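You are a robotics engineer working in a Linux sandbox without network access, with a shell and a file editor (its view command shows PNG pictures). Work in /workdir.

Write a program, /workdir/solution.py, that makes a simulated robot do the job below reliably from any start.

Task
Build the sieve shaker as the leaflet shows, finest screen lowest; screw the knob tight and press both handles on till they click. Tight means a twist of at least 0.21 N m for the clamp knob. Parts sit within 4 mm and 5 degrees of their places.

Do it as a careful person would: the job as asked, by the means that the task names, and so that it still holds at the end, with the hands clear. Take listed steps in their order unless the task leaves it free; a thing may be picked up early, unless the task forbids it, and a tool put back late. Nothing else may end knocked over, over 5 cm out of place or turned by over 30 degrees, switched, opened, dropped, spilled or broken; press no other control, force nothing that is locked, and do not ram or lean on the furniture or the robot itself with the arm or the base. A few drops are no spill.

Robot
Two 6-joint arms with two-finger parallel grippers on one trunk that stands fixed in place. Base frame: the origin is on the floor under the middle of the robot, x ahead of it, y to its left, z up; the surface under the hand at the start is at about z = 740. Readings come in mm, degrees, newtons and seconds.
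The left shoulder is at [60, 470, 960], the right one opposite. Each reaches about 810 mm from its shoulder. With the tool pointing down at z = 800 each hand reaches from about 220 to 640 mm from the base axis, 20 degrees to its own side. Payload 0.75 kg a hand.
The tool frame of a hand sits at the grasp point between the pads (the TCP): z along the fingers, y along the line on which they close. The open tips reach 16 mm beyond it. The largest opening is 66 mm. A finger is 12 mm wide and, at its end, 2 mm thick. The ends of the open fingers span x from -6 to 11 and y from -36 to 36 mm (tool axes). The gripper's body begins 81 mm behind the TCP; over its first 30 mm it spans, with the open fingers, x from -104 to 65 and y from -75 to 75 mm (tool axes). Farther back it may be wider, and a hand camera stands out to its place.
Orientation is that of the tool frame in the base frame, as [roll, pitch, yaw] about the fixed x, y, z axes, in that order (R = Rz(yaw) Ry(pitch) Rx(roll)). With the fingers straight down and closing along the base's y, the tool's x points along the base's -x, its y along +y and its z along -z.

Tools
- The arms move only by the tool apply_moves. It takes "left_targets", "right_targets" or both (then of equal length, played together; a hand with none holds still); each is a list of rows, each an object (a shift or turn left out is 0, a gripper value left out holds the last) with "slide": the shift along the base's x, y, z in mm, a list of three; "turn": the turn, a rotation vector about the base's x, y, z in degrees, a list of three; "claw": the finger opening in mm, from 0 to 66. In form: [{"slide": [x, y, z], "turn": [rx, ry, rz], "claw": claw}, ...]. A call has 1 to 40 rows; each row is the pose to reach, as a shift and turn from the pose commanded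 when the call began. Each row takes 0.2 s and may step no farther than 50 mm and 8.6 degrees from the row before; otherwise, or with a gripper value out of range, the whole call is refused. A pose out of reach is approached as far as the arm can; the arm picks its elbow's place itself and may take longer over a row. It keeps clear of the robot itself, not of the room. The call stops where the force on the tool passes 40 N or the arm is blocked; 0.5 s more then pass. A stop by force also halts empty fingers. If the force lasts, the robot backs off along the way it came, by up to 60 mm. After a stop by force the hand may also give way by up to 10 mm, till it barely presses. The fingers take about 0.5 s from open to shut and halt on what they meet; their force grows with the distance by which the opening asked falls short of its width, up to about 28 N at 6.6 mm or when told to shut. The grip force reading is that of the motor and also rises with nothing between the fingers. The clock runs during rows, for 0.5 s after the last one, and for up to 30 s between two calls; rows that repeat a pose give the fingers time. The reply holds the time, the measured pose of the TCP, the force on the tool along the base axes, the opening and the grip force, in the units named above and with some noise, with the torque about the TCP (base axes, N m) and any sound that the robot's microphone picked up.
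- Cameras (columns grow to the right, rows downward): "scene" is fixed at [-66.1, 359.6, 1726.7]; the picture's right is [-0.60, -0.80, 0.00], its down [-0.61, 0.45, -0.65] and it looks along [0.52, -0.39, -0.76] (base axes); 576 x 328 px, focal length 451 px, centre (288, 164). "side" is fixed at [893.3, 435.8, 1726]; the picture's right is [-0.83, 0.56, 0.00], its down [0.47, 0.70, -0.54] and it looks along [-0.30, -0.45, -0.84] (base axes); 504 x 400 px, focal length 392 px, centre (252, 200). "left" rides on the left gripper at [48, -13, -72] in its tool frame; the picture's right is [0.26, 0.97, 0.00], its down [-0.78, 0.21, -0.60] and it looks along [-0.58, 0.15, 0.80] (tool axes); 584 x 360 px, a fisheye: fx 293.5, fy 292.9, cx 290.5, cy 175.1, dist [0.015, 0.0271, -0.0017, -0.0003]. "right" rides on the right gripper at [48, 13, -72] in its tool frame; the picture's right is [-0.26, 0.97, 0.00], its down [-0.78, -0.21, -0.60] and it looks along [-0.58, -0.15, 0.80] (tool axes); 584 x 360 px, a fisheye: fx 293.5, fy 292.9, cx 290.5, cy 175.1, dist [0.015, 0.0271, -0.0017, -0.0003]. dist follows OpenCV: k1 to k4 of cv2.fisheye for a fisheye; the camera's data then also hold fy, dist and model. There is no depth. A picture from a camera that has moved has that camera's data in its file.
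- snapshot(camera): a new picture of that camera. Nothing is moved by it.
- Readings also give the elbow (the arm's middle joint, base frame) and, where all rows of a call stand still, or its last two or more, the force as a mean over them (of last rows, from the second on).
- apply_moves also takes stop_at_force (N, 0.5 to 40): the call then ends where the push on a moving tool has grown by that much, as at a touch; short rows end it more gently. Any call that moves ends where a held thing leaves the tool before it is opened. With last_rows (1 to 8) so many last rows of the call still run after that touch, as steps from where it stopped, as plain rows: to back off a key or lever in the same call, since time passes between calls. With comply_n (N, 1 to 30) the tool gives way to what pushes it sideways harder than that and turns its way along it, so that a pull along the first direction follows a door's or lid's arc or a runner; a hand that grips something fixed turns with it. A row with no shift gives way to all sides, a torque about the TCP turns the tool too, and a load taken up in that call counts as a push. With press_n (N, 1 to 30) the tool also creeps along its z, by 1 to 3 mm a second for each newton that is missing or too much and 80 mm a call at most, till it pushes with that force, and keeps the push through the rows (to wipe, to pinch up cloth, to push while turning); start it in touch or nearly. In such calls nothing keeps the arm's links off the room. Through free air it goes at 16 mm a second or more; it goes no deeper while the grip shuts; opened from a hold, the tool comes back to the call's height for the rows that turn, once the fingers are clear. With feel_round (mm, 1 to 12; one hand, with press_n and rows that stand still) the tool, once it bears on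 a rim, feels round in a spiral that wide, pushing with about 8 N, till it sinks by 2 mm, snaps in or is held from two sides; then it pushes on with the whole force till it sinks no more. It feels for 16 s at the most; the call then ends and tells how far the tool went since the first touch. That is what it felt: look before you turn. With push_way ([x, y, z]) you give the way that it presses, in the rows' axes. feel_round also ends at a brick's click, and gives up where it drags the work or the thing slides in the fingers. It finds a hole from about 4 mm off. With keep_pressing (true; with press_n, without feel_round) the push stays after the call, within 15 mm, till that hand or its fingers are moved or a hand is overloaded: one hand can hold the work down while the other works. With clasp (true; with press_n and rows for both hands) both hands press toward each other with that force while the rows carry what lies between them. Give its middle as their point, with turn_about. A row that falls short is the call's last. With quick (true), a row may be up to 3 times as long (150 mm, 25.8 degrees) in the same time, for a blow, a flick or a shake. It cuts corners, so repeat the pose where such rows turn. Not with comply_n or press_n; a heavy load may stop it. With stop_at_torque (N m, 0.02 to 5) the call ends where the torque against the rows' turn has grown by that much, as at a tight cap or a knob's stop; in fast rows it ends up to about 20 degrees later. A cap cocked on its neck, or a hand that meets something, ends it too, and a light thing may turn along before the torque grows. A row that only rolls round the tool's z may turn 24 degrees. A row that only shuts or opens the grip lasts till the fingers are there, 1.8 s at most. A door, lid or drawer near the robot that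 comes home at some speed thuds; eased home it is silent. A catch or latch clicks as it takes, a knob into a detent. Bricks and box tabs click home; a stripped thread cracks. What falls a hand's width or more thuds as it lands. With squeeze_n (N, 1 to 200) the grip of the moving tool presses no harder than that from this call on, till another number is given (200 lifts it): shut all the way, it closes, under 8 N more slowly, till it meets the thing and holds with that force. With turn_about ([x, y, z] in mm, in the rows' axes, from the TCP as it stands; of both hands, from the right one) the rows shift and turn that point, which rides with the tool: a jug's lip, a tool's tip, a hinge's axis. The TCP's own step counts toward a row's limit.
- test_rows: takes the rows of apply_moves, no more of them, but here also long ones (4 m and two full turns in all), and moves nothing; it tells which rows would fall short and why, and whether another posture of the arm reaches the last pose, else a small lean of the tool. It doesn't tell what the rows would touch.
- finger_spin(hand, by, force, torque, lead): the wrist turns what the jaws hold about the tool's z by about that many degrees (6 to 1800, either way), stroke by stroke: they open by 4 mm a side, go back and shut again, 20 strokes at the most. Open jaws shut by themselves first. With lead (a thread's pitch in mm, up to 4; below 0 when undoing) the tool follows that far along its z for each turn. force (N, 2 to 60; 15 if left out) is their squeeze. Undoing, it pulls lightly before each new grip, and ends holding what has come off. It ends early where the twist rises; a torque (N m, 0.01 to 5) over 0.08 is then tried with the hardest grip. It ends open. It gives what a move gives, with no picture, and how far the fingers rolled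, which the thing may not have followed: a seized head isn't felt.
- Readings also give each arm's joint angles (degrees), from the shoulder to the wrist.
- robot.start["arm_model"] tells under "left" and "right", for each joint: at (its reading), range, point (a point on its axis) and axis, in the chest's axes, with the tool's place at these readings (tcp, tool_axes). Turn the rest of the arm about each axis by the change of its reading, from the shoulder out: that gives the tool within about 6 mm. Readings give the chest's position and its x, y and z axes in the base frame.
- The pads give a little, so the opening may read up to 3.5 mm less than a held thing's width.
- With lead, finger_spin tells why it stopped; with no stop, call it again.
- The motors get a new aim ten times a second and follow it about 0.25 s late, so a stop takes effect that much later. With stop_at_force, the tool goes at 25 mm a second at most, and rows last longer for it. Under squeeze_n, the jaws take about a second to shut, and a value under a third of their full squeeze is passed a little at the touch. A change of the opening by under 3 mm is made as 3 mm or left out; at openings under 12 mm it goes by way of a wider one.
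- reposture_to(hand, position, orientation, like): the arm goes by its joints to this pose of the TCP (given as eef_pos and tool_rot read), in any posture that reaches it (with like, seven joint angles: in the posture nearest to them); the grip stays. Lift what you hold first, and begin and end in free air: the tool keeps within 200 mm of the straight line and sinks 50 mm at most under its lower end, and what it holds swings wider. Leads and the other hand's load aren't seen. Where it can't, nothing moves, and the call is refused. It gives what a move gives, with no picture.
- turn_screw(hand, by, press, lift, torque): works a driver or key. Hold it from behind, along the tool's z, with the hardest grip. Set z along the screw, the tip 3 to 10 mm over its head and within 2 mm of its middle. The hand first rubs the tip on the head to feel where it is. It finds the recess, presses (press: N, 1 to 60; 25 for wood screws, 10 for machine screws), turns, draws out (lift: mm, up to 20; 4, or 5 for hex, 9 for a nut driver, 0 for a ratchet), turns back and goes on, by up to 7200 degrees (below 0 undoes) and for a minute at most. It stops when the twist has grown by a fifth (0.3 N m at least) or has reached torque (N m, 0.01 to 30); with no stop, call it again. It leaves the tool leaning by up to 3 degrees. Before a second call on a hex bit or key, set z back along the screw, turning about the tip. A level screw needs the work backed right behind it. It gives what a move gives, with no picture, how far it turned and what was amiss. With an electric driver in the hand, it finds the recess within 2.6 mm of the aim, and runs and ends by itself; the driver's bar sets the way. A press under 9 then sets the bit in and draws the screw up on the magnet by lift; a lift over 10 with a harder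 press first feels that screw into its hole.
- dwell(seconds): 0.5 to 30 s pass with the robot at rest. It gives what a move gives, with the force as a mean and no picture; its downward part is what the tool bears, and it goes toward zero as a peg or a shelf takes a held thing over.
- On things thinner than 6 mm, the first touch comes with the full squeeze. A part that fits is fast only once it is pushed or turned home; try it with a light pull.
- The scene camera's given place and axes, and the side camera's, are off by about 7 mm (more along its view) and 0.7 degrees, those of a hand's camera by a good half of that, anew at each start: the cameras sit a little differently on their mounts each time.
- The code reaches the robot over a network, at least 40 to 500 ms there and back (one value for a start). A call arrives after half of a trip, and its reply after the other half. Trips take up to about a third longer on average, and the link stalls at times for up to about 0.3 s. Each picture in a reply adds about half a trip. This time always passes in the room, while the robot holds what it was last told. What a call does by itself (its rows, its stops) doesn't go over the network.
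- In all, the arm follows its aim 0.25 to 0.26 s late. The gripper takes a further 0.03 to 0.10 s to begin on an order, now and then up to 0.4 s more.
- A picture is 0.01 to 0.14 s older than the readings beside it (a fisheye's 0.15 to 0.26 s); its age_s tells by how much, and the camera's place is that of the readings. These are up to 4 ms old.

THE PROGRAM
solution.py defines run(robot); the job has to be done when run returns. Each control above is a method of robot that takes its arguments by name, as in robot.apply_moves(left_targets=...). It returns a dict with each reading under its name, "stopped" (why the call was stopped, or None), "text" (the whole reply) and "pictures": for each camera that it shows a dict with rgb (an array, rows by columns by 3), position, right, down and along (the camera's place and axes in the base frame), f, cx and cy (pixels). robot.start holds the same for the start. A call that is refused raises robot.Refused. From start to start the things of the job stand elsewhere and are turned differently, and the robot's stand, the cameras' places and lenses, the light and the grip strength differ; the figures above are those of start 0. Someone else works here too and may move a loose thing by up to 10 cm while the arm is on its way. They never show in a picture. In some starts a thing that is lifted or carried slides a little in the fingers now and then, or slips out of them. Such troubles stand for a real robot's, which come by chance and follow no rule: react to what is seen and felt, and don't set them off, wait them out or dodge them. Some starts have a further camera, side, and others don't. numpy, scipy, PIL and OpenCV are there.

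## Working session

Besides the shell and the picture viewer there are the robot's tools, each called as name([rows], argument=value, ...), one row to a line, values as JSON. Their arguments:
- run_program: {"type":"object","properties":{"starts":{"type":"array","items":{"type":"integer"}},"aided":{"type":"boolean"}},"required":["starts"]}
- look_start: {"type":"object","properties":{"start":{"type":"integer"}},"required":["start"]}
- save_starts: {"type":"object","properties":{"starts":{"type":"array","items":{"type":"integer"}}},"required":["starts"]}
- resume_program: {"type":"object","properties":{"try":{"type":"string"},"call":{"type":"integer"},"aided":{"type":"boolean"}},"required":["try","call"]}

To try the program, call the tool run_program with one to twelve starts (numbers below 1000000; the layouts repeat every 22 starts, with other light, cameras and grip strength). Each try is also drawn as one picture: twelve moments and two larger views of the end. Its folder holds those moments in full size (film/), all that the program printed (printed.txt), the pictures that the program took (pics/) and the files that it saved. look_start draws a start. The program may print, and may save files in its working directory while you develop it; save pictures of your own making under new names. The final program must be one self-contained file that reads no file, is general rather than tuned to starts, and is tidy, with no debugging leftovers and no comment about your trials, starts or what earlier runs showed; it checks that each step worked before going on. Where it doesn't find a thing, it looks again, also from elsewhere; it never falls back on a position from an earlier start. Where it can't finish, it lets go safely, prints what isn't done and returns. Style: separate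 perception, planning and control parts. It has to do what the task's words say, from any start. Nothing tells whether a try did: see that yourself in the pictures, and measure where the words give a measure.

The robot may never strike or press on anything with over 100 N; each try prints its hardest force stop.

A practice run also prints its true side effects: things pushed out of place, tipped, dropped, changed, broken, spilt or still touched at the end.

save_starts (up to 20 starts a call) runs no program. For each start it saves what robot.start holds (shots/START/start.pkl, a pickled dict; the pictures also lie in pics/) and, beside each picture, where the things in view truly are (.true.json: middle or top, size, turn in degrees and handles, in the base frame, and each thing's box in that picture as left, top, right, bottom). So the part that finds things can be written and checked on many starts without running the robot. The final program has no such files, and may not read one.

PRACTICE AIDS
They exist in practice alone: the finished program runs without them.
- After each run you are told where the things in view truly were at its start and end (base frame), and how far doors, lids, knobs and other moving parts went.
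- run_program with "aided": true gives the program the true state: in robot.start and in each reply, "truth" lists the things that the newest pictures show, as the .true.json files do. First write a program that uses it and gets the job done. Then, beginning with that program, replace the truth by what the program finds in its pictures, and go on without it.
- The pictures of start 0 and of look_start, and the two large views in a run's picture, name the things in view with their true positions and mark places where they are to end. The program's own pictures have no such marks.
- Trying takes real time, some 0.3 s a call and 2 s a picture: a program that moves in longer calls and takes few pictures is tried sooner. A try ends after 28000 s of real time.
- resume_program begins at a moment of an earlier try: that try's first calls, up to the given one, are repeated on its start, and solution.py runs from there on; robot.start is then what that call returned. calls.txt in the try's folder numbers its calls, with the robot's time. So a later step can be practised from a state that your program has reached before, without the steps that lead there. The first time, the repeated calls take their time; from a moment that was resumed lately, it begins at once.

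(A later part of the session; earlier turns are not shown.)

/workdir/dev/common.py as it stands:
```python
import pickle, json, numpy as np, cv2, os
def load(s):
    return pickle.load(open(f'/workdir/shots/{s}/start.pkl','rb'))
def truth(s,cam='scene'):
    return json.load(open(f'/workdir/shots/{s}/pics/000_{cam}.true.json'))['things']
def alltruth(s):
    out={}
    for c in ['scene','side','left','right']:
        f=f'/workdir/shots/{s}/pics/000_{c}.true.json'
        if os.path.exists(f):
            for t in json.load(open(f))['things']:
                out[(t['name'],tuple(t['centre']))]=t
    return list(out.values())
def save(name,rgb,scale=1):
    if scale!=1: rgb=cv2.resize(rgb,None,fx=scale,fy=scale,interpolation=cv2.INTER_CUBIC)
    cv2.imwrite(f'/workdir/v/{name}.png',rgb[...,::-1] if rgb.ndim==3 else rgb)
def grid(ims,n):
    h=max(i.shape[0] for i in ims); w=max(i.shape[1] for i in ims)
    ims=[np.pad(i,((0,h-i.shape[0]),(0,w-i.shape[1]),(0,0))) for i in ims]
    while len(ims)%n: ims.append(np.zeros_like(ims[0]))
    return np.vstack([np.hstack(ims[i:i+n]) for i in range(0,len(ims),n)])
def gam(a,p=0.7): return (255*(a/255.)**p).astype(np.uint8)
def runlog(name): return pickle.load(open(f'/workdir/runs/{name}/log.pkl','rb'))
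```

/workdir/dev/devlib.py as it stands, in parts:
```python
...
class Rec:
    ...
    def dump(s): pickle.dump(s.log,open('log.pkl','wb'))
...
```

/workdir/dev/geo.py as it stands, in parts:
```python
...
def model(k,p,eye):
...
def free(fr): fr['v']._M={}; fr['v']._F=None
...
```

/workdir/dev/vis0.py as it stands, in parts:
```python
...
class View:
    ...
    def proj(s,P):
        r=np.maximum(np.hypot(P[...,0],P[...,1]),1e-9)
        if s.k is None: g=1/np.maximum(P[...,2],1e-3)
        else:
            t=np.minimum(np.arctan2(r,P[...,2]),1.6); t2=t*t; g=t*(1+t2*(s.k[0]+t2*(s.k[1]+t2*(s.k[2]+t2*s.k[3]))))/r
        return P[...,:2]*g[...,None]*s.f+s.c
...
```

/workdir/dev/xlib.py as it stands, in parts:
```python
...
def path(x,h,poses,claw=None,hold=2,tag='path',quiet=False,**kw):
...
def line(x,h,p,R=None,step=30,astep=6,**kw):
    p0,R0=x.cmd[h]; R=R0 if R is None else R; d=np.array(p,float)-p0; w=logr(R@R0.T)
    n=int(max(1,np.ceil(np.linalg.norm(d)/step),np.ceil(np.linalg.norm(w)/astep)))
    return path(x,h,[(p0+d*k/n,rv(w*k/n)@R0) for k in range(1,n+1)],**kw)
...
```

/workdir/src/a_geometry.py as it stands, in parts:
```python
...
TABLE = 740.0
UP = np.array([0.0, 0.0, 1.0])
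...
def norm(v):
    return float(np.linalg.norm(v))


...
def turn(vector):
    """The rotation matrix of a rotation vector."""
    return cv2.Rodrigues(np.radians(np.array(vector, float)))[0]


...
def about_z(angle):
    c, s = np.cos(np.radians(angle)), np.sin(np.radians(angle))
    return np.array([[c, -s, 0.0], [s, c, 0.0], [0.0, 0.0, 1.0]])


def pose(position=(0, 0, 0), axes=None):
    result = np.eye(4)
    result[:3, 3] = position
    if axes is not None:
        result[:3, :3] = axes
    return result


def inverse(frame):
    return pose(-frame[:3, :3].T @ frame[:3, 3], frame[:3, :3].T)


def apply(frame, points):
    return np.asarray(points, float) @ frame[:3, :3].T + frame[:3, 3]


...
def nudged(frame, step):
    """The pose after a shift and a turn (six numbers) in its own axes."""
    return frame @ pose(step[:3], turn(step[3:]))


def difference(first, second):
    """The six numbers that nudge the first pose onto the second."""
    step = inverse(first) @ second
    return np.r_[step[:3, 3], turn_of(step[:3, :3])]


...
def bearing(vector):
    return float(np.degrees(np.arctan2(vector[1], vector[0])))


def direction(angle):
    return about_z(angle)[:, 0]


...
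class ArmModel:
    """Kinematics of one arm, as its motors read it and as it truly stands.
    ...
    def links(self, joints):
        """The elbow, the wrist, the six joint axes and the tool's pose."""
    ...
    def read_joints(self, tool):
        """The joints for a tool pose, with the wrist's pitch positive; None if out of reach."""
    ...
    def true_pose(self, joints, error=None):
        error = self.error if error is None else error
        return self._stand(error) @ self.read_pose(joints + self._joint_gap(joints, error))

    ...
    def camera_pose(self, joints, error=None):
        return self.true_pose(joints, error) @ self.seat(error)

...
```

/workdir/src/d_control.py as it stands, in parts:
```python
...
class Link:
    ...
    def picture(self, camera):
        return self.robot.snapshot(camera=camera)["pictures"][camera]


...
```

resume_program(try="012_start0", call=64, aided=true)

```text
start 0: the program ran to its end; ended at 224 s after 35 calls; force stops 0; side effects: sv knob is still touched; picture: runs/013_start0/film.png
truly, at the start (base frame, mm): shaker base middle [570.0, -106.0, 837.0], turned -95.0 degrees; catch pan middle [485.0, 127.0, 755.0], turned -57.0 degrees; fine screen middle [716.0, -507.0, 755.0], turned -94.0 degrees; wooden hoop middle [736.0, 308.0, 755.0], turned -90.0 degrees; medium screen middle [530.0, 342.0, 755.0], turned -95.0 degrees; wooden hoop middle [412.0, -500.0, 755.0], turned -95.0 degrees; coarse screen middle [357.0, -231.0, 755.0], turned -98.0 degrees; wooden hoop middle [643.0, 171.0, 755.0], turned -102.0 degrees; shaker cover middle [631.0, -335.0, 754.0], turned -93.0 degrees; thick washer middle [427.0, -44.0, 745.0], turned -98.0 degrees; clamp knob middle [429.0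, -125.0, 754.0], turned -78.0 degrees; wooden handle middle [405.0, 17.0, 776.0], turned -69.0 degrees; wooden handle middle [486.0, -274.0, 776.0], turned -79.0 degrees
truly, at the end (base frame, mm): shaker base middle [562.0, -397.0, 837.0], turned -96.0 degrees; catch pan middle [485.0, 127.0, 755.0], turned -57.0 degrees; fine screen middle [716.0, -507.0, 755.0], turned -94.0 degrees; wooden hoop middle [736.0, 308.0, 755.0], turned -90.0 degrees; medium screen middle [530.0, 342.0, 755.0], turned -95.0 degrees; wooden hoop middle [412.0, -500.0, 755.0], turned -95.0 degrees; coarse screen middle [357.0, -231.0, 755.0], turned -98.0 degrees; wooden hoop middle [643.0, 171.0, 755.0], turned -102.0 degrees; shaker cover middle [562.0, -396.0, 774.0], turned -7.0 degrees; thick washer middle [427.0, -44.0, 745.0], turned -98.0 degrees; clamp knob middle [562.0, -397.0, 945.0], turned 55.0 degrees; wooden handle middle [405.0, 17.0, 776.0], turned -69.0 degrees; wooden handle middle [551.0, -496.0, 796.0], turned -82.0 degrees; shaker leaflet middle [844.0, -143.0, 873.0], turned -81.0 degrees
[ 1.84 -3.7   1.08 -0.02  0.25 -1.1 ] [-0.9, 3.9, -8.2] ([569.0, -216.0, 838.0], -98.0, 0, [740.0, 935.0])
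[ 5.27 -6.17  1.3  -0.12  0.04 -0.92] [7.1, 3.8, -7.7] ([565.0, -273.0, 837.0], -97.0, 0, [740.0, 935.0])
[ 5.89 -3.45  1.12 -0.14 -0.25 -0.95] [9.8, 4.2, -6.3] ([562.0, -324.0, 837.0], -97.0, 0, [740.0, 935.0])
[ 6.95 -5.68  1.07  0.02 -0.14 -0.91] [-7.1, 6.5, 1.1] ([557.0, -381.0, 837.0], -97.0, 0, [740.0, 935.0])
72.0
w 31.6 28.3
([427.0, -123.0, 993.0], -77.0, 0, [978.0, 1008.0]) [ 427.41 -123.76 1000.74]
[-0.42 -0.48 -1.5   0.02  0.14  0.  ]
wig [-0.2  -0.88  3.85 -0.16 -0.25 -0.1 ]
([561.0, -397.0, 947.0], -130.0, 0, [932.0, 961.0]) ([561.0, -397.0, 838.0], -96.0, 0, [740.0, 935.0]) [-14.0, -1.9, 0.9]
  # 32 in fingers rolled: 360.0 | strokes: 4
172.3 31.313878536224365 [ -1.91  -2.21  -4.77  -0.39   0.58 -90.48] 49.6
([562.0, -397.0, 946.0], -133.0, 0, [931.0, 960.0]) ([562.0, -397.0, 837.0], -96.0, 0, [740.0, 935.0])
  # 34 spun fingers rolled: 167.0 | strokes: 5 | stopped: the arm has no room for the strokes
223.4 49.030190229415894 [  -3.35   -2.24   -3.44   -0.58    0.94 -173.56] 31.6
([562.0, -397.0, 945.0], 55.0, 0, [930.0, 959.0]) ([562.0, -397.0, 837.0], -96.0, 0, [740.0, 935.0])
```

```bash
cd /workdir/dev; cat > ov.py <<'EOF'
import sys; sys.path.insert(0,'../src')
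from a_geometry import *
from common import *
from vis0 import View
import pickle
C=pickle.load(open('cal.pkl','rb')); M={h:ArmModel(h) for h in('left','right')}
for h in M: M[h].error=C[0,h]
def Q(r,h): return M[h].read_joints(pose(r[h+'_eef_pos'],Rotation.from_euler('xyz',r[h+'_tool_rot'],degrees=True).as_matrix()))
def box(x,y,z):
    P=np.array(list(itertools.product(x,y,z)),float); return [(a,b) for a in P for b in P if (a!=b).sum()==1]
def show(run,i,E,s=5,r=110):
    L=runlog(run); v=View(L[i]['pictures']['left']); q=[x for x in L[:i] if 'right_eef_pos' in x][-1]
    T=inverse(M['left'].camera_pose(Q(q,'left')))@M['right'].true_pose(Q(q,'right'))
    im=cv2.resize(gam(v.rgb,.55),None,fx=s,fy=s,interpolation=cv2.INTER_CUBIC)
    for col,segs in E:
      for a,b in segs:
        uv=(v.proj(apply(T,np.linspace(a,b,6)))+.5)*s; cv2.polylines(im,[uv.astype(np.int32)],False,col,1)
    c=((v.proj(apply(T,[[0,0,-80]]))[0])*s).astype(int); im=np.pad(im,((r*s,r*s),(r*s,r*s),(0,0)))[c[1]:c[1]+2*r*s,c[0]:c[0]+2*r*s]
    return im[::-1,::-1]
if __name__=='__main__':
    E=[((0,255,0),box((-32,32),(-75,75),(-81,-111))),((255,0,0),box((-104,-60),(-21,21),(-95,-135))),((0,255,255),box((40,60),(3,23),(-72,-92))),((255,255,0),[(np.array([0,0,20.]),np.array([0,0,-200.]))])]
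    save('a',grid([show('009_start0',26,E,4),show('010_start0',33,E,5,88)],2))
EOF
python3 ov.py
```

```text
(no output)
```

View /workdir/v/a.png

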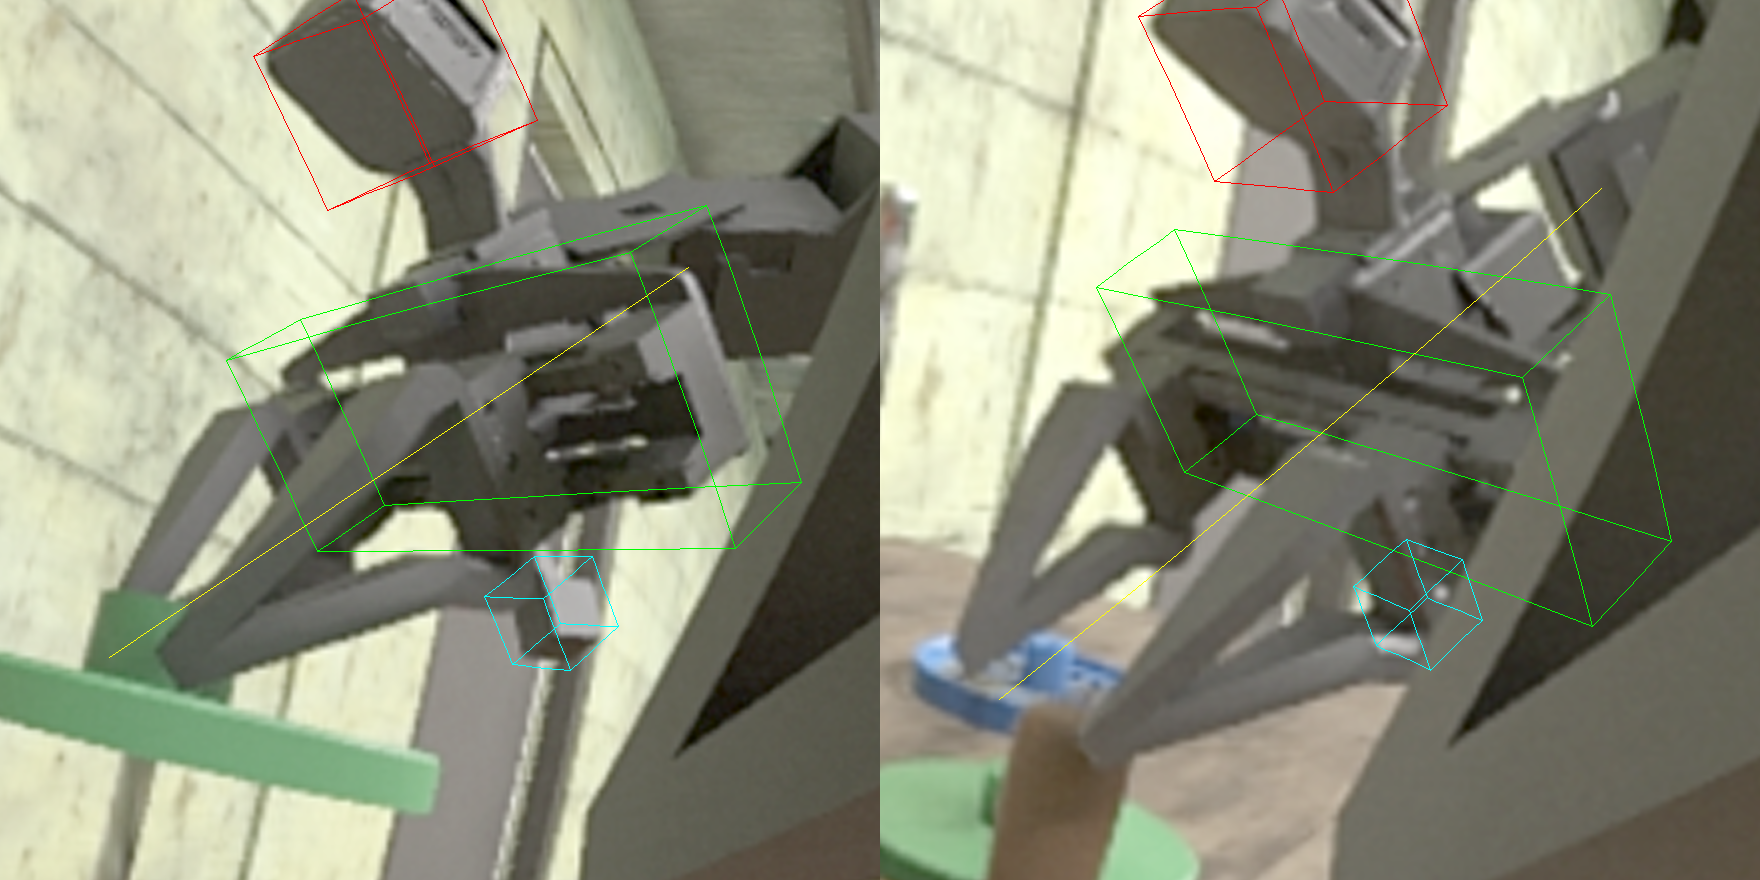

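```bash
cd /workdir/src && cat > b_parts.py <<'EOF'
# ======================================================================================
# The parts and the gripper
# ======================================================================================

def ring_points(radius, height, count, centre=(0.0, 0.0)):
    """Points on a level circle, and the tangents there."""
    angle = (np.arange(count) + 0.5) * 2 * np.pi / count
    cos, sin = np.cos(angle), np.sin(angle)
    return np.c_[centre[0] + radius * cos, centre[1] + radius * sin, np.full(count, height)], np.c_[-sin, cos, np.zeros(count)]


def line_points(first, last, count):
    first, last = np.array(first, float), np.array(last, float)
    share = (np.arange(count)[:, None] + 0.7) / (count + 0.4)
    return first + share * (last - first), np.tile((last - first) / norm(last - first), (count, 1))


def flank_points(wall, eye, count, centre=(0.0, 0.0)):
    """The two lines along which an upright cylinder or cone is seen to end."""
    (low_radius, low), (high_radius, high) = wall
    toward = eye[:2] - centre
    spread = np.degrees(np.arccos(low_radius / max(norm(toward), low_radius + 1)))
    ways = [direction(bearing(toward) + side * spread)[:2] for side in (-1, 1)]
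    return [line_points([*(centre + low_radius * way), low], [*(centre + high_radius * way), high], count) for way in ways]


def skin_points(bands):
    """Points on a round part whose +x side faces the eye; a band is (radius, height, middle angle, span, count)."""
    return np.array([radius * direction(middle + span * ((k + 0.5) / count - 0.5)) + height * UP
                     for radius, height, middle, span, count in bands for k in range(count)])


class Shape:
    """A round part standing on z = 0.

    rings: its circular edges (radius, height).  walls: cylinders seen in outline.
    solids: its material (inner radius, outer radius, bottom, top).
    skin, around: bands that show the part's own colour, and bands that do not.
    """

    period = 0.0

    def __init__(self, rings, walls, solids, skin, around):
        self.rings, self.walls, self.solids = rings, walls, solids
        self.skin, self.around = skin_points(skin), skin_points(around)
        self.radius = max(solid[1] for solid in solids)
        self.height = max(solid[3] for solid in solids)

    def edge_groups(self, eye):
        groups = [ring_points(radius, height, int(16 + radius)) for radius, height in self.rings]
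        for wall in self.walls:
            groups += flank_points(wall, eye, int(2 + (wall[1][1] - wall[0][1]) / 3.5))
        return groups

    def edges(self, eye):
        """Edge points and their tangents, as they lie for an eye at this place."""
        groups = self.edge_groups(eye)
        return np.vstack([group[0] for group in groups]), np.vstack([group[1] for group in groups])

    def hides(self, points, eye, swell=-0.25):
        """Which points lie behind the part's material."""
        ray = eye - points
        rise = np.where(abs(ray[:, 2]) < 1e-6, 1e-6, ray[:, 2])
        nearest = -(points[:, :2] * ray[:, :2]).sum(1) / ((ray[:, :2] ** 2).sum(1) + 1e-9)
        hidden = np.zeros(len(points), bool)
        for inner, outer, bottom, top in self.solids:
            ends = (np.array([[bottom - swell], [top + swell]]) - points[:, 2]) / rise
            enter, leave = np.maximum(ends.min(0), 0), np.minimum(ends.max(0), 1)
            shares = np.array([np.clip(nearest, enter, leave), enter, leave])
            radii = np.linalg.norm(points[:, :2] + shares[..., None] * ray[:, :2], axis=2)
            hidden |= (leave > enter) & (radii[0] < outer + swell) & (radii[1:].max(0) > inner - swell)
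        return hidden

    def distance(self, points):
        """How far the points are from the part's material."""
        radius, height = np.hypot(points[..., 0], points[..., 1]), points[..., 2]
        return np.min([outside(np.maximum(inner - radius if inner else -1e3, radius - outer), np.maximum(bottom - height, height - top))
                       for inner, outer, bottom, top in self.solids], axis=0)


def outside(across, along):
    """The signed distance from a body, given those from its sides and from its ends."""
    return np.hypot(np.maximum(across, 0), np.maximum(along, 0)) + np.minimum(np.maximum(across, along), 0)


class HandleShape(Shape):
    """Only the far half of the rounded top shows as an edge."""

    def edge_groups(self, eye):
        groups = super().edge_groups(eye)
        points, tangents = groups[1]
        far = points[:, :2] @ eye[:2] < 0
        return [groups[0], (points[far], tangents[far])] + groups[2:]


class KnobShape(Shape):
    period = 60.0
    CORNER, FLATS, HEAD = 19.0, 33.0, (15.9, 27.8)

    def edge_groups(self, eye):
        corners = [self.CORNER * direction(30 + 60 * k) for k in range(7)]
        groups = super().edge_groups(eye)
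        for first, second in zip(corners, corners[1:]):
            groups += [line_points(first + height * UP, second + height * UP, 5) for height in self.HEAD]
            groups.append(line_points(first + self.HEAD[0] * UP, first + self.HEAD[1] * UP, 3))
        return groups


class BaseShape(Shape):
    """The board, long along x, with the rod in its middle and a peg at each end."""

    period = 180.0
    HALF = np.array([124.3, 61.5])
    UNDERSIDE, SHOULDER, DECK = 2.6, 18.3, 20.0
    PIN, ROD_TOP, PEG_TOP, PEG_SPAN = 4.0, 195.0, 39.0, 100.0

    def __init__(self):
        super().__init__([], [], [(0, self.PIN, 0, self.ROD_TOP)], [], [])
        self.skin = np.array([(x, y, self.DECK) for x in np.linspace(-112, 112, 8) for y in (-50, -17, 17, 50)])
        self.around = np.array([(x, y, 0) for x in np.linspace(-110, 110, 6) for y in (-90, 90)]
                               + [(x, y, 0) for x in (-152, 152) for y in (-45, 0, 45)])
        self.radius = norm(self.HALF)
        self.pegs = [np.array([side * self.PEG_SPAN, 0.0]) for side in (-1, 1)]

    def edge_groups(self, eye):
        corners = self.HALF * [(1, 1), (-1, 1), (-1, -1), (1, -1), (1, 1)]
        groups = []
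        for first, second in zip(corners, corners[1:]):
            middle = (first + second) / 2
            height = self.UNDERSIDE if (eye[:2] - middle) @ middle > 0 else self.SHOULDER
            groups.append(line_points([*first, height], [*second, height], int(norm(second - first) / 6)))
        for centre, top in [(np.zeros(2), self.ROD_TOP)] + [(peg, self.PEG_TOP) for peg in self.pegs]:
            groups += flank_points(((self.PIN, self.DECK + 1), (self.PIN, top - 2)), eye, int(top / 5), centre)
        return groups

    def distance(self, points):
        height = points[..., 2]
        over = abs(points[..., :2]) - self.HALF
        board = outside(outside(over[..., 0], over[..., 1]), height - self.DECK)
        peg = outside(np.hypot(abs(points[..., 0]) - self.PEG_SPAN, points[..., 1]) - self.PIN, height - self.PEG_TOP)
        return np.minimum(np.minimum(board, peg), super().distance(points))


SCREEN = Shape(rings=[(60.5, 0), (60.5, 14.7), (57.3, 14.7), (11.1, 30.5), (4.2, 30.5)],
               walls=[((11.1, 9), (11.1, 30)), ((60.5, 0), (60.5, 14.7))],
               solids=[(57.3, 60.5, 0, 14.7), (0, 60.5, 0, 7.9), (0, 11.1, 0, 30.5)],
               skin=[(60.5, 7, 0, 140, 8), (57.3, 11, 180, 140, 8), (59, 14.7, 0, 360, 12), (11, 22, 0, 90, 3)],
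               around=[(76, 0, 0, 260, 12)])
COVER = Shape(rings=[(60.5, 0), (60.5, 9.0), (15.7, 10), (15.7, 28.0), (4.2, 28.6)],
              walls=[((15.7, 10), (15.7, 28)), ((60.5, 0), (60.5, 9))],
              solids=[(0, 60.5, 0, 9.0), (0, 15.7, 0, 28.0)],
              skin=[(55, 10, 0, 360, 14), (35, 10, 0, 360, 8)], around=[(74, 0, 0, 280, 12)])
PAN = Shape(rings=[(55, 0), (55, 29.5), (10, 26.8), (4.2, 26.8), (53.5, 1.5)],
            walls=[((10, 3), (10, 26)), ((55, 0), (55, 29.5))],
            solids=[(53.5, 55, 0, 29.5), (0, 55, 0, 1.5), (0, 10, 0, 26.8)],
            skin=[(53, 18, 180, 150, 10), (40, 2, 180, 200, 8), (20, 2, 0, 360, 4), (55, 15, 0, 120, 4)],
            around=[(70, 0, 0, 220, 10), (70, 30, 180, 120, 4)])
HOOP = Shape(rings=[(55, 0), (55, 29.4), (49.4, 29.4), (49.4, 0)], walls=[((55, 0), (55, 29.4))],
             solids=[(49.4, 55, 0, 29.4)],
             skin=[(52.2, 29.4, 0, 360, 16), (49.4, 18, 180, 120, 7), (55, 15, 0, 120, 7)],
             around=[(68, 0, 0, 200, 8), (68, 30, 180, 120, 4), (30, 0, 180, 140, 5)])
WASHER = Shape(rings=[(14, 0), (14, 9.6), (4.2, 9.6)], walls=[((14, 0), (14, 9.6))], solids=[(0, 14, 0, 9.6)],
               skin=[(9.5, 9.6, 0, 360, 8)], around=[(21, 0, 0, 200, 6), (21, 10, 180, 160, 4)])
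KNOB = KnobShape(rings=[(10.5, 0)], walls=[((10.5, 0), (10.5, 15.9))], solids=[(0, 10.5, 0, 15.9), (0, 16.5, 15.9, 27.8)],
                 skin=[(11, 27.8, 0, 360, 8), (17, 22, 0, 100, 3)], around=[(26, 28, 180, 220, 7), (22, 0, 0, 140, 4)])
HANDLE = HandleShape(rings=[(12.5, 0), (12.7, 70.6)], walls=[((12.5, 0), (14, 68.4))], solids=[(0, 12.3, 0, 68.4), (0, 11, 0, 72)],
                     skin=[(13, z, 0, 80, 2) for z in (8, 22, 36, 50, 64)] + [(6, 72, 0, 360, 3)],
                     around=[(21, z, 0, 360, 2) for z in (10, 35, 60)] + [(22, 72, 180, 100, 2), (21, 0, 0, 100, 2)])
BASE = BaseShape()


class Thing:
    """A part and what is known of it: its pose, and its pose in the hand or on the base."""

    def __init__(self, name, shape, colour):
        self.name, self.shape, self.colour = name, shape, colour
        self.pose = None
        self.on_base = None
        self.sightings = []

    @property
    def place(self):
        return self.pose[:3, 3]


FINGER_OUTLINE = np.array([[(9, 0, 15.3), (21.5, 6, -44), (33, 7, -58), (32, 8, -81)],
                           [(9, 2.4, 15.3), (21, 27, -44), (33, 29, -58), (32, 30, -81)],
                           [(-1, 2.4, 15.3), (-22.5, 27, -44), (-28, 28, -58), (-29, 30, -81)],
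                           [(-1, 0, 15.3), (-22.5, 6, -44), (-28, 7, -58), (-29, 8, -81)]], float)


def both_fingers(points, opening):
    """Points of one finger, with y counted from its pad, for each of the two fingers."""
    return [(points + (0, opening / 2, 0)) * (1, side, 1) for side in (1, -1)]


def gripper_balls(model, opening):
    """Balls (x, y, z, radius) in the tool's frame that stand in for the fingers and the hand."""
    finger = np.vstack([np.linspace(first, last, count, endpoint=False) for line in FINGER_OUTLINE
                        for first, last, count in zip(line, line[1:], (12, 3, 3))])
    fingers = np.vstack(both_fingers(finger, opening))
    rail = [(x, y, -98, 18) for x in (-15, 15) for y in np.linspace(-55, 55, 7)]
    bracket = [(x, y, z, 12) for x, z in ((-94, -105), (-74, -118), (-96, -126)) for y in (-10, 0, 10)] + [(-48, 0, -120, 16)]
    rest = [(51, 13 * model.sign, -80, 16), (0, 0, -135, 38), (0, 0, -170, 36), (0, 0, -200, 38)]
    return np.vstack([np.c_[fingers, np.full(len(fingers), 0.5)], rail, bracket, rest])


def arm_balls(model, joints, hand):
    """Balls in the base frame that stand in for the arm with this hand on it."""
    elbow, wrist, _, _ = model.links(joints)
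    limbs = np.vstack([np.linspace(wrist, elbow, 7)[1:], np.linspace(elbow, model.shoulder, 6)[1:]])
    return np.vstack([np.c_[apply(model.true_pose(joints), hand[:, :3]), hand[:, 3]], np.c_[limbs, np.full(len(limbs), 45)]])


EOF
cat > c_perception.py <<'EOF'
# ======================================================================================
# Perception
# ======================================================================================

# Brightness, redness and yellowness (differences of logarithms) against the table's: mean and spread.
COLOURS = {"table": ((0, 0, 0), (0.28, 0.035, 0.055)),
           "board": ((0, 0.18, 0.24), (0.35, 0.04, 0.08)),
           "steel": ((0.25, -0.13, -0.1), (0.3, 0.04, 0.06)),
           "blue": ((0.2, -0.6, -0.62), (0.5, 0.18, 0.15)),
           "yellow": ((0.5, 0.03, 0.95), (0.4, 0.12, 0.35)),
           "red": ((-0.2, 0.7, -0.03), (0.5, 0.22, 0.1)),
           "green": ((0.3, -0.68, 0.31), (0.45, 0.14, 0.1)),
           "beech": ((0.35, 0.05, 0.21), (0.4, 0.06, 0.09)),
           "white": ((0.85, -0.13, -0.19), (0.2, 0.05, 0.08)),
           "black": ((-0.55, -0.14, -0.15), (0.4, 0.05, 0.08)),
           "walnut": ((-0.35, 0.14, 0.13), (0.35, 0.06, 0.08))}

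# How far a pose may be off, as x, y, z and the turns about them.
ON_TABLE = np.array([5, 5, 0.7, 0.3, 0.3, 5])
IN_HAND = np.array([2.5, 2.5, 2.5, 3, 3, 5])
UNCALIBRATED = np.array([14, 14, 25, 4, 4, 5])


class View:
    """One picture from a hand camera, with the arm's joints at that time."""

    def __init__(self, picture, model, joints, opening):
        self.model, self.joints, self.opening = model, joints, opening
        self.focal = np.array([picture["f"], picture.get("fy", picture["f"])])
        self.centre = np.array([picture["cx"], picture["cy"]])
        self.bend = np.r_[np.array(picture["dist"], float)[::-1], 1.0]
        self.rgb = cv2.GaussianBlur(np.asarray(picture["rgb"], np.float32), (0, 0), 0.7)
        self.size = np.array(self.rgb.shape[1::-1])
        self.free = np.ones(self.rgb.shape[:2], np.uint8)
        self.table_tone = None
        self._edge_maps, self._likeness = {}, None
        self.update_pose()

    def update_pose(self):
        self.pose = self.model.camera_pose(self.joints)
        self.eye = self.pose[:3, 3]

    def lens(self, points):
        """The pixels of points given in the camera's frame."""
        off_axis = np.maximum(np.hypot(points[..., 0], points[..., 1]), 1e-9)
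        angle = np.minimum(np.arctan2(off_axis, points[..., 2]), 1.6)
        return points[..., :2] * (angle * np.polyval(self.bend, angle * angle) / off_axis)[..., None] * self.focal + self.centre

    def pixels(self, points):
        return self.lens((points - self.eye) @ self.pose[:3, :3])

    def pixels_and_normals(self, points, tangents):
        pixels = self.pixels(points)
        along = self.pixels(points + 0.05 * tangents) - pixels
        along /= np.maximum(np.linalg.norm(along, axis=-1, keepdims=True), 1e-9)
        return pixels, along[..., ::-1] * (-1, 1)

    def _cells(self, pixels):
        cells = np.clip(np.rint(pixels), 0, self.size - 1).astype(int)
        return cells[..., 1], cells[..., 0]

    def shows(self, pixels):
        return self.free[self._cells(pixels)] > 0

    def mask_robot(self, other_arm):
        """Marks the picture's rim, the hand's own fingers and the other arm's balls as unusable."""
        self.free[:] = 0
        self.free[2:-2, 2:-2] = 1
        for piece in (FINGER_OUTLINE[:, :2], FINGER_OUTLINE[:, 1:3], FINGER_OUTLINE[:, 2:]):
            for corners in both_fingers(piece.reshape(-1, 3), self.opening):
                filled = np.linspace(corners[:, None], corners[None], 5).reshape(-1, 3)
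                outline = cv2.convexHull(np.rint(self.lens(apply(inverse(self.model.seat()), filled))).astype(np.int32))
                cv2.fillConvexPoly(self.free, outline, 0)
        local = apply(inverse(self.pose), other_arm[:, :3])
        for point, pixel, radius in zip(local, self.lens(local), other_arm[:, 3]):
            if point[2] > 0:
                cv2.circle(self.free, tuple(int(c) for c in pixel), int(self.focal[0] * max(radius, 5) / norm(point)), 0, -1)
        self.free = cv2.erode(self.free, np.ones((5, 5), np.uint8))

    def tones(self):
        red, green, blue = np.log(self.rgb + 4).transpose(2, 0, 1)
        return np.dstack([green, red - green, green - blue])

    def table_tones(self):
        """The tones at places where the table is to be seen."""
        places = np.mgrid[340:720:8, -560:400:8, TABLE:TABLE + 1].reshape(3, -1).T
        pixels = self.pixels(places)
        return self.tones()[self._cells(pixels[self.shows(pixels)])]

    def likeness(self, colour, pixels):
        """How likely it is that the pixels have this colour rather than another."""
        if self._likeness is None:
            tones = self.tones() - np.float32(self.table_tone)
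            chances = {name: np.exp(-0.5 * (((tones - np.float32(mean)) / np.float32(spread)) ** 2).sum(2)) / np.float32(np.prod(spread))
                       for name, (mean, spread) in COLOURS.items()}
            total = sum(chances.values()) + 0.3
            self._likeness = {name: chance / total * self.free for name, chance in chances.items()}
        return self._likeness[colour][self._cells(pixels)]

    @staticmethod
    def _contrasts(rgb):
        return np.stack([rgb.mean(-1), 2 * (rgb[..., 0] - rgb[..., 1]), 2 * (rgb[..., 1] - rgb[..., 2])], -1)

    def edgeness(self, pixels, normals, blur):
        """From 0 to 1: how clearly an edge runs across these normals near these pixels."""
        if not self._edge_maps:
            image = self._contrasts(np.log(self.rgb + 25))
            dx, dy = (cv2.Sobel(image, cv2.CV_32F, *order, scale=1 / 8) for order in ((1, 0), (0, 1)))
            xx, xy, yy = (cv2.GaussianBlur((a * b).sum(2), (0, 0), 1.0) for a, b in ((dx, dx), (dx, dy), (dy, dy)))
            ways = [(np.cos(k * np.pi / 8), np.sin(k * np.pi / 8)) for k in range(8)]
            across = np.array([c * c * xx + 2 * c * s * xy + s * s * yy for c, s in ways], np.float32)
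            self._edge_maps[0] = np.maximum(3 * across - 2 * (xx + yy), 0) / (xx + yy + 0.03 ** 2) * self.free
        if blur not in self._edge_maps:
            self._edge_maps[blur] = np.array([cv2.GaussianBlur(layer, (0, 0), blur) for layer in self._edge_maps[0]])
        way = np.rint(np.arctan2(normals[..., 1], normals[..., 0]) * 8 / np.pi).astype(int) % 8
        return self._edge_maps[blur][(way, *self._cells(pixels))]

    def nearest_edges(self, pixels, normals, reach):
        """The offset along each normal of the best edge within reach, and a weight for it."""
        offsets = np.arange(-reach - 1, reach + 1.01, 0.5)
        profile = 0
        for aside in (-1, 0, 1):
            grid = np.float32((pixels + aside * normals[:, ::-1] * (-1, 1))[:, None] + normals[:, None] * offsets[:, None])
            profile = profile + cv2.remap(self.rgb, grid[..., 0], grid[..., 1], cv2.INTER_CUBIC, borderMode=cv2.BORDER_REPLICATE) / 3
        profile = self._contrasts(profile) / (profile.mean((1, 2), keepdims=True) + 25)
        slope = np.linalg.norm(profile[:, 2:] - profile[:, :-2], axis=2)
        before, here, after, offsets = slope[:, :-2], slope[:, 1:-1], slope[:, 2:], offsets[2:-2]
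        merit = np.where((here >= after) & (here > before), np.sqrt(here) * np.exp(-(offsets / reach) ** 2), 0)
        best = (np.arange(len(pixels)), merit.argmax(1))
        refined = 0.25 * (before - after)[best] / np.minimum((before - 2 * here + after)[best], -1e-9)
        return offsets[best[1]] + np.clip(refined, -0.5, 0.5), (merit[best] > 0) * here[best] / (here[best] + 0.04)


FINGER_EDGES = (((9.0, -0.1, 15.0), (-0.9, -0.1, 15.1), 4, 45), ((-0.9, -0.1, 15.1), (-21.7, 5.65, -41.9), 24, 33),
                ((8.6, 2.3, 15.35), (18.3, 23.1, -33.1), 24, 0), ((2.9, 2.0, -4.6), (10.4, 5.9, -42.3), 16, 45))


def measure_seat(model, views):
    """Finds how the camera sits on the hand from the fingers' edges in its pictures."""
    outlines = []
    for view in views:
        groups = [(line_points(*both_fingers(np.array([first, last]), view.opening)[finger], count))
                  for first, last, count, least_opening in FINGER_EDGES for finger in (0, 1)
                  if view.opening >= least_opening or (finger == 0) != (model.sign > 0)]
        outlines.append([np.vstack(part) for part in zip(*groups)])

    def project(view, outline, step):
        view.pose = pose(model.drawn_seat[:3, 3] + step[:3], turn(step[3:]) @ model.drawn_seat[:3, :3])
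        view.eye = view.pose[:3, 3]
        return view.pixels_and_normals(*outline)

    shifts = np.mgrid[-10:10.1, -10:10.1, -10:10.1].reshape(3, -1).T
    merit = -0.0003 * (shifts ** 2).sum(1)
    for view, (points, tangents) in zip(views, outlines):
        seen = project(view, (points - shifts[:, None], tangents), np.zeros(6))
        merit += view.edgeness(*seen, 3).mean(1) / len(views)
    step, spread = np.r_[shifts[merit.argmax()], 0, 0, 0], model.ERROR_SPREAD[model.SEAT]
    for reach in (8, 6, 4, 3, 2, 2):
        information, pull = np.diag(spread ** -2.0), -step / spread ** 2
        for view, outline in zip(views, outlines):
            pixels, normals = project(view, outline, step)
            offsets, weights = view.nearest_edges(pixels, normals, reach)
            weights = weights ** 2 / (1 + (5 * offsets / reach) ** 2) ** 2 * ((pixels > 4) & (pixels < view.size - 5)).all(1) / 4
            slopes = np.array([((project(view, outline, step + 0.01 * e)[0] - pixels) * normals).sum(1) / 0.01 for e in np.eye(6)])
            information, pull = information + (slopes * weights) @ slopes.T, pull + slopes @ (weights * offsets)
        step = step + np.linalg.solve(information, pull)
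    model.error[model.SEAT] = step
    for view in views:
        view.forget()


class Fit:
    """A pose found in a picture, with how well edges and colour bear it out."""

    def __init__(self, found, edges=0.0, colour=0.0, seen=0.0, information=None, pull=None):
        self.pose, self.edges, self.colour, self.seen = found, edges, colour, seen
        self.information, self.pull = information, pull


def visible_edges(view, members, frame, others):
    """Edge points and tangents, in the given frame, of a rigid group of (shape, pose in that frame)."""
    eye = apply(inverse(frame), view.eye)
    found = []
    for index, (shape, seat) in enumerate(members):
        points, tangents = shape.edges(apply(inverse(seat), eye))
        points, tangents = apply(seat, points), tangents @ seat[:3, :3].T
        keep = np.ones(len(points), bool)
        for other, (body, place) in enumerate(members):
            keep &= ~body.hides(apply(inverse(place), points), apply(inverse(place), eye), -0.25 if other == index else -0.1)
        found.append((points[keep], tangents[keep]))
    points, tangents = (np.vstack(part) for part in zip(*found))
    world = apply(frame, points)
    keep = view.shows(view.pixels(world))
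    for body, place in others:
        keep &= ~body.hides(apply(inverse(place), world), apply(inverse(place), view.eye), 1.0)
    return points[keep], tangents[keep], keep.mean()


def colour_match(view, thing, places, headings=None):
    """How much more the thing's colour shows on it than around it, were it standing at these places."""
    if headings is None:
        headings = np.degrees(np.arctan2(*(view.eye - places)[:, 1::-1].T))
    ahead = np.c_[np.cos(np.radians(headings)), np.sin(np.radians(headings)), np.zeros(len(places))]
    axes = np.stack([ahead, np.cross(UP, ahead), np.broadcast_to(UP, ahead.shape)], 1)
    shares = []
    for points in (thing.shape.skin, thing.shape.around):
        pixels = view.pixels(places[:, None] + points @ axes)
        shares.append(view.likeness(thing.colour, pixels).sum(1) / np.maximum(view.shows(pixels).sum(1), 0.6 * len(points)))
    return shares[0] - shares[1]


def fit(view, thing, guess, spread, others=(), riders=(), search=True):
    """Fits a thing (with the things that ride on it) to a picture, starting from a guessed pose."""
    members = [(thing.shape, np.eye(4))] + list(riders)
    frame = guess
    points, tangents, seen = visible_edges(view, members, frame, others)
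    if len(points) < 12:
        return Fit(guess)
    if search:
        frame = nudged(guess, scatter_search(view, thing, guess, spread, points, tangents))
    pixel = norm(view.eye - frame[:3, 3]) / view.focal[0]
    for reach in (4, 3, 2, 1.5):
        reach *= max(1.0, 0.5 / pixel)
        points, tangents, seen = visible_edges(view, members, frame, others)
        if len(points) < 12:
            return Fit(guess)
        pixels, normals = view.pixels_and_normals(apply(frame, points), tangents @ frame[:3, :3].T)
        offsets, strengths = view.nearest_edges(pixels, normals, reach)
        shifts = np.array([((view.pixels(apply(frame, points + 0.01 * e)) - pixels) * normals).sum(1) / 0.01 for e in np.eye(3)]).T
        slopes = np.c_[shifts, np.radians(np.cross(points, shifts))]
        step, strayed = np.zeros(6), difference(guess, frame)
        for _ in range(3):
            left = offsets - slopes @ step
            weights = strengths ** 2 / (1 + (2.5 * left / reach) ** 2) ** 2 / max(1.0, 0.5 / pixel) ** 2
            information = (slopes.T * weights) @ slopes
            step = np.linalg.solve(information + np.diag(spread ** -2.0), slopes.T @ (weights * offsets) - strayed / spread ** 2)
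        frame = nudged(frame, step)
    pixels, normals = view.pixels_and_normals(apply(frame, points), tangents @ frame[:3, :3].T)
    heading = np.array([bearing(frame[:, 0])]) if thing.shape is BASE else None
    return Fit(frame, float(view.edgeness(pixels, normals, 0).mean()), float(colour_match(view, thing, frame[None, :3, 3], heading)[0]),
               seen, information, slopes.T @ (weights * (offsets - slopes @ step)))


def scatter_search(view, thing, guess, spread, points, tangents):
    """The nudge of the guess under which the edges and the colour agree best with the picture."""
    chance = np.random.default_rng(0)
    some = chance.permutation(len(points))[:120]
    points, tangents = points[some], tangents[some]
    spread = spread * [1, 1, 1, 1, 1, thing.shape.period > 0]
    best = np.zeros((1, 6))
    for blur, scale, count, keep in ((3, 1.2, 700, 14), (2, 0.35, 400, 6), (1.2, 0.12, 200, 1)):
        steps = np.vstack([best, best[chance.integers(len(best), size=count)] + chance.normal(size=(count, 6)) * spread * scale])
        axes = (guess[:3, :3] @ Rotation.from_rotvec(steps[:, 3:], degrees=True).as_matrix()).transpose(0, 2, 1)
        places = apply(guess, steps[:, :3])
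        merit = view.edgeness(*view.pixels_and_normals(places[:, None] + points @ axes, tangents @ axes), blur).mean(1)
        headings = bearing(guess[:, 0]) + steps[:, 5] if thing.shape is BASE else None
        merit += 0.15 * colour_match(view, thing, places, headings) - 0.002 * ((steps / np.maximum(spread, 1e-6)) ** 2).sum(1)
        best = steps[np.argsort(-merit)[:keep]]
    return best[0]


def candidates(view, thing, count):
    """Poses on the table at which the picture's colours suggest the thing."""
    pitch = 4 if thing.shape.radius < 30 else 12 if thing.shape is BASE else 7
    places = np.mgrid[290:880:pitch, -720:560:pitch, TABLE:TABLE + 1].reshape(3, -1).T
    pixels = view.pixels(places + thing.shape.skin[:, 2].mean() * UP)
    places = places[(np.linalg.norm(places - view.eye, axis=1) < 680) & ((pixels > 0) & (pixels < view.size)).all(1)]
    if not len(places):
        return []
    if thing.shape is BASE:
        headings = np.arange(-180, 0, 10.0)
        merits = np.array([colour_match(view, thing, places, np.full(len(places), heading)) for heading in headings])
        merit, headings = merits.max(0), headings[merits.argmax(0)]
    else:
        merit, headings = colour_match(view, thing, places), np.zeros(len(places))
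    found = []
    while len(found) < count and merit.max() > 0.12:
        best = merit.argmax()
        found.append(pose(places[best], about_z(headings[best])))
        merit[np.linalg.norm(places - places[best], axis=1) < max(thing.shape.radius, 30)] = 0
    return found


EOF
python3 - <<'EOF'
s=open('/workdir/src/c_perception.py').read()
s=s.replace('''        self._edge_maps, self._likeness = {}, None
        self.update_pose()

    def update_pose(self):
        self.pose''','''        self.forget()

    def forget(self):
        """Drops what was worked out from the picture, and takes the camera's pose anew from the arm's model."""
        self._edge_maps, self._likeness = {}, None
        self.update_pose()

    def update_pose(self):
        self.pose''')
open('/workdir/src/c_perception.py','w').write(s)
EOF
cd /workdir/dev; cat > S.py <<'EOF'
import glob,pickle,time,sys
exec(compile(''.join(open(f).read() for f in sorted(glob.glob('/workdir/src/[a-f]_*.py'))),'src','exec'))
from common import load,runlog,save,grid,gam,alltruth
np.set_printoptions(precision=2,suppress=True,linewidth=200)
KIND={'shaker base':(BASE,'board'),'catch pan':(PAN,'steel'),'fine screen':(SCREEN,'blue'),'medium screen':(SCREEN,'yellow'),'coarse screen':(SCREEN,'red'),'shaker cover':(COVER,'green'),'wooden hoop':(HOOP,'beech'),'thick washer':(WASHER,'white'),'clamp knob':(KNOB,'black'),'wooden handle':(HANDLE,'walnut')}
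def tpose(t): return pose([*t['centre'][:2],t['foot_top_z'][0]],about_z(t['yaw']))
def drawv(v,items,s=1.5):
    im=gam(np.clip(v.rgb,0,255)).copy(); im[v.free==0]//=2
    im=cv2.resize(im,None,fx=s,fy=s,interpolation=cv2.INTER_CUBIC)
    for it in items:
        sh,P,col=it[:3]; pts=visible_edges(v,[(sh,np.eye(4))],P,it[3] if len(it)>3 else [])[0]
        for u in v.pixels(apply(P,pts)): cv2.circle(im,tuple(np.round((u+.5)*s-.5).astype(int).tolist()),1,col,-1)
    return np.ascontiguousarray(im[::-1,::-1])
EOF
cat > conv.py <<'EOF'
# old frames -> light records
from geo import *
out=[]
F,_=pickle.load(open('F2.pkl','rb')); G=pickle.load(open('G.pkl','rb')); G=G[0] if isinstance(G,tuple) else G
print(len(F),len(G),G[0].keys())
for f in list(F)+list(G):
    v=f['v']; w=66.
    if 'run' in f and f.get('i') is not None and f['run']: w=None
    out.append(dict(s=f['s'],h=f['h'],pic=dict(rgb=v.rgb,f=v.f[0],fy=v.f[1],cx=v.c[0],cy=v.c[1],dist=v.k),R=f['R'],p=f['p'],x=f['x'],T=f['T'],sc=f.get('sc'),med=f.get('med'),run=f.get('run'),i=f.get('i'),w=w))
for run in set(o['run'] for o in out if o['w'] is None):
    L=runlog(run)
    for o in out:
        if o['run']==run: o['w']=L[o['i']-1][o['h']+'_width']
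pickle.dump(out,open('R.pkl','wb'))
EOF
python3 conv.py
cat > t1.py <<'EOF'
from S import *
R=[r for r in pickle.load(open('R.pkl','rb')) if r['sc']>.4 and r['med']<.7]
def mk(r):
    m=ArmModel(r['h']); m.error[m.SEAT]=r['x']; v=View(r['pic'],m,np.array([0,0,90,0,50,0.]),r['w']); v.pose=pose(r['p'],r['R']); v.eye=r['p']; v.mask_robot(np.zeros((0,4))); return v
if __name__=='__main__':
  out=[]; t0=time.time()
  R=[r for r in R if r['p'][2]>930]; R=[r for r in R if r['s']>2]+[r for r in R if r['s']<=2][::4]; print(len(R))
  for r in R[int(sys.argv[1])::2]:
    v=mk(r); tt=v.table_tones()
    if len(tt)<200: continue
    v.table_tone=np.median(tt,0)
    for n,(sh,col) in KIND.items():
        th=Thing(n,sh,col); T=[t for t in r['T'] if t['name']==n]; got=set()
        for c in candidates(v,th,3 if 'wooden' in n else 2):
            sp=ON_TABLE.copy(); sp[5]=20 if sh is KNOB else 5
            f=fit(v,th,c,sp); d=[norm(tpose(t)[:2,3]-f.pose[:2,3]) for t in T]+[999]; got.add(np.argmin(d) if min(d)<8 else -1)
            out.append((n,min(d),f.edges,f.colour,f.seen,norm(f.pose[:3,3]-v.eye),r['s'],r['h'],r['i']))
        for k,t in enumerate(T):
            seen=visible_edges(v,[(sh,np.eye(4))],tpose(t),[])[2]
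            if k not in got and seen>.7 and norm(tpose(t)[:3,3]-v.eye)<600: out.append((n,-1,0,0,seen,norm(tpose(t)[:3,3]-v.eye),r['s'],r['h'],r['i']))
  pickle.dump(out,open('o%s.pkl'%sys.argv[1],'wb')); print(time.time()-t0)
EOF
cat > t1r.py <<'EOF'
from S import *
O=pickle.load(open('o0.pkl','rb'))+pickle.load(open('o1.pkl','rb'))
for n in KIND:
    A=np.array([o[1:6] for o in O if o[0]==n]); T=A[(A[:,0]>=0)&(A[:,0]<8)&(A[:,3]>.55)]; F=A[(A[:,0]>=8)&(A[:,3]>.55)]
    print(n,'true',len(T),'missed',(A[:,0]<0).sum(),'err',np.percentile(T[:,0],[50,95]),'edges',np.percentile(T[:,1],[0,5,50]),'col',np.percentile(T[:,2],[0,5,50]),'| false',len(F),[tuple(x.round(2).tolist()) for x in F[np.argsort(-F[:,1]-.5*F[:,2])[:3],:3]])
EOF
export OMP_NUM_THREADS=1; (python3 t1.py 0 & python3 t1.py 1; wait); python3 t1r.py
```

```text
217 74 dict_keys(['s', 'h', 'v', 'Rt', 'pt', 'R', 'p', 'x', 'mask', 'T', 'sc', 'C', 'med', 'H', 'n'])
88
50.59294939041138
88
52.00580549240112
shaker base true 23 missed 0 err [0.3 1. ] edges [0.52 0.53 0.64] col [0.3  0.58 0.7 ] | false 85 [(20.3, 0.5, 0.44), (64.18, 0.45, 0.28), (30.3, 0.28, 0.54)]
catch pan true 72 missed 0 err [0.43 1.58] edges [0.19 0.44 0.55] col [0.49 0.57 0.69] | false 91 [(450.83, 0.73, 0.41), (446.78, 0.79, 0.26), (443.87, 0.74, 0.36)]
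fine screen true 21 missed 0 err [1.3  3.05] edges [0.53 0.64 0.72] col [0.67 0.83 0.95] | false 32 [(55.72, 0.27, 0.34), (81.87, 0.21, 0.46), (52.26, 0.26, 0.31)]
medium screen true 23 missed 0 err [0.48 1.64] edges [0.61 0.65 0.76] col [0.71 0.79 0.98] | false 53 [(827.37, 0.52, 0.01), (71.02, 0.2, 0.39), (79.14, 0.23, 0.29)]
coarse screen true 58 missed 0 err [0.31 0.67] edges [0.67 0.7  0.79] col [0.77 0.88 0.99] | false 74 [(58.96, 0.13, 0.56), (61.29, 0.2, 0.38), (62.12, 0.15, 0.45)]
shaker cover true 45 missed 0 err [0.64 1.17] edges [0.59 0.63 0.68] col [0.66 0.89 1.  ] | false 84 [(269.22, 0.47, 0.68), (239.49, 0.46, 0.61), (300.34, 0.42, 0.63)]
wooden hoop true 116 missed 0 err [0.44 1.31] edges [0.58 0.72 0.81] col [0.26 0.39 0.68] | false 97 [(208.32, 0.65, 0.11), (286.74, 0.55, 0.07), (212.05, 0.47, 0.18)]
thick washer true 50 missed 0 err [0.46 0.87] edges [0.58 0.65 0.71] col [0.64 0.84 0.97] | false 118 [(335.02, 0.33, 0.8), (368.81, 0.37, 0.71), (282.93, 0.34, 0.71)]
clamp knob true 51 missed 0 err [0.52 0.99] edges [0.45 0.49 0.57] col [0.62 0.66 0.8 ] | false 89 [(366.56, 0.38, 0.69), (356.37, 0.38, 0.68), (357.69, 0.35, 0.66)]
wooden handle true 100 missed 27 err [0.53 0.98] edges [0.53 0.72 0.78] col [0.19 0.45 0.6 ] | false 133 [(277.91, 0.55, 0.61), (11.7, 0.64, 0.41), (276.51, 0.49, 0.66)]
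```

```bash
cd /workdir/dev; cat > t2.py <<'EOF'
from t1 import *
O=pickle.load(open('o0.pkl','rb'))+pickle.load(open('o1.pkl','rb'))
sel=sorted([o for o in O if o[0]=='catch pan' and o[1]>8 and o[4]>.55],key=lambda o:-o[2])[:2]+sorted([o for o in O if o[0]=='catch pan' and 0<=o[1]<8 and o[4]>.55],key=lambda o:o[2])[:1]+sorted([o for o in O if o[0]=='shaker base' and o[1]>8 and o[4]>.55],key=lambda o:-o[2])[:1]+[o for o in O if o[0]=='wooden handle' and o[1]<0][::9][:3]+sorted([o for o in O if o[0]=='wooden handle' and o[1]>8 and o[4]>.55],key=lambda o:-o[2]-.5*o[3])[:2]
ims=[]
for o in sel:
    r=[r for r in R if (r['s'],r['h'],r['i'])==o[6:9]][0]; v=mk(r); v.table_tone=np.median(v.table_tones(),0); sh,col=KIND[o[0]]; th=Thing('',sh,col)
    F=[fit(v,th,c,ON_TABLE) for c in candidates(v,th,3 if 'wooden' in o[0] else 2)]; print(o[0],[(f.pose[:2,3].round(0),round(f.edges,2),round(f.colour,2)) for f in F])
    ims.append(drawv(v,[(sh,f.pose,(0,255,0)) for f in F],1))
save('a',grid(ims,3))
EOF
python3 t2.py
```

```text
catch pan [(array([ 427., -354.]), 0.79, 0.26), (array([ 622., -533.]), 0.75, 0.19)]
catch pan [(array([424., 125.]), 0.48, 0.68), (array([ 429., -341.]), 0.75, 0.19)]
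catch pan [(array([504., 139.]), 0.2, 0.66), (array([482., 120.]), 0.19, 0.62)]
shaker base [(array([ 603., -132.]), 0.5, 0.44), (array([ 466., -533.]), 0.22, 0.21)]
wooden handle [(array([490.,  87.]), 0.76, 0.67), (array([ 760., -234.]), 0.48, 0.51), (array([ 761., -125.]), 0.52, 0.55)]
wooden handle [(array([459.,  30.]), 0.78, 0.53), (array([ 777., -200.]), 0.37, 0.43), (array([789., -94.]), 0.38, 0.43)]
wooden handle [(array([ 801., -170.]), 0.49, 0.39), (array([424., -12.]), 0.73, 0.4), (array([432.,  10.]), 0.43, 0.37)]
wooden handle [(array([490.,  87.]), 0.82, 0.61), (array([ 752., -126.]), 0.55, 0.61), (array([ 779., -135.]), 0.45, 0.54)]
wooden handle [(array([ 401., -101.]), 0.64, 0.41), (array([ 404., -189.]), 0.78, 0.37), (array([ 757., -220.]), 0.36, 0.28)]
```

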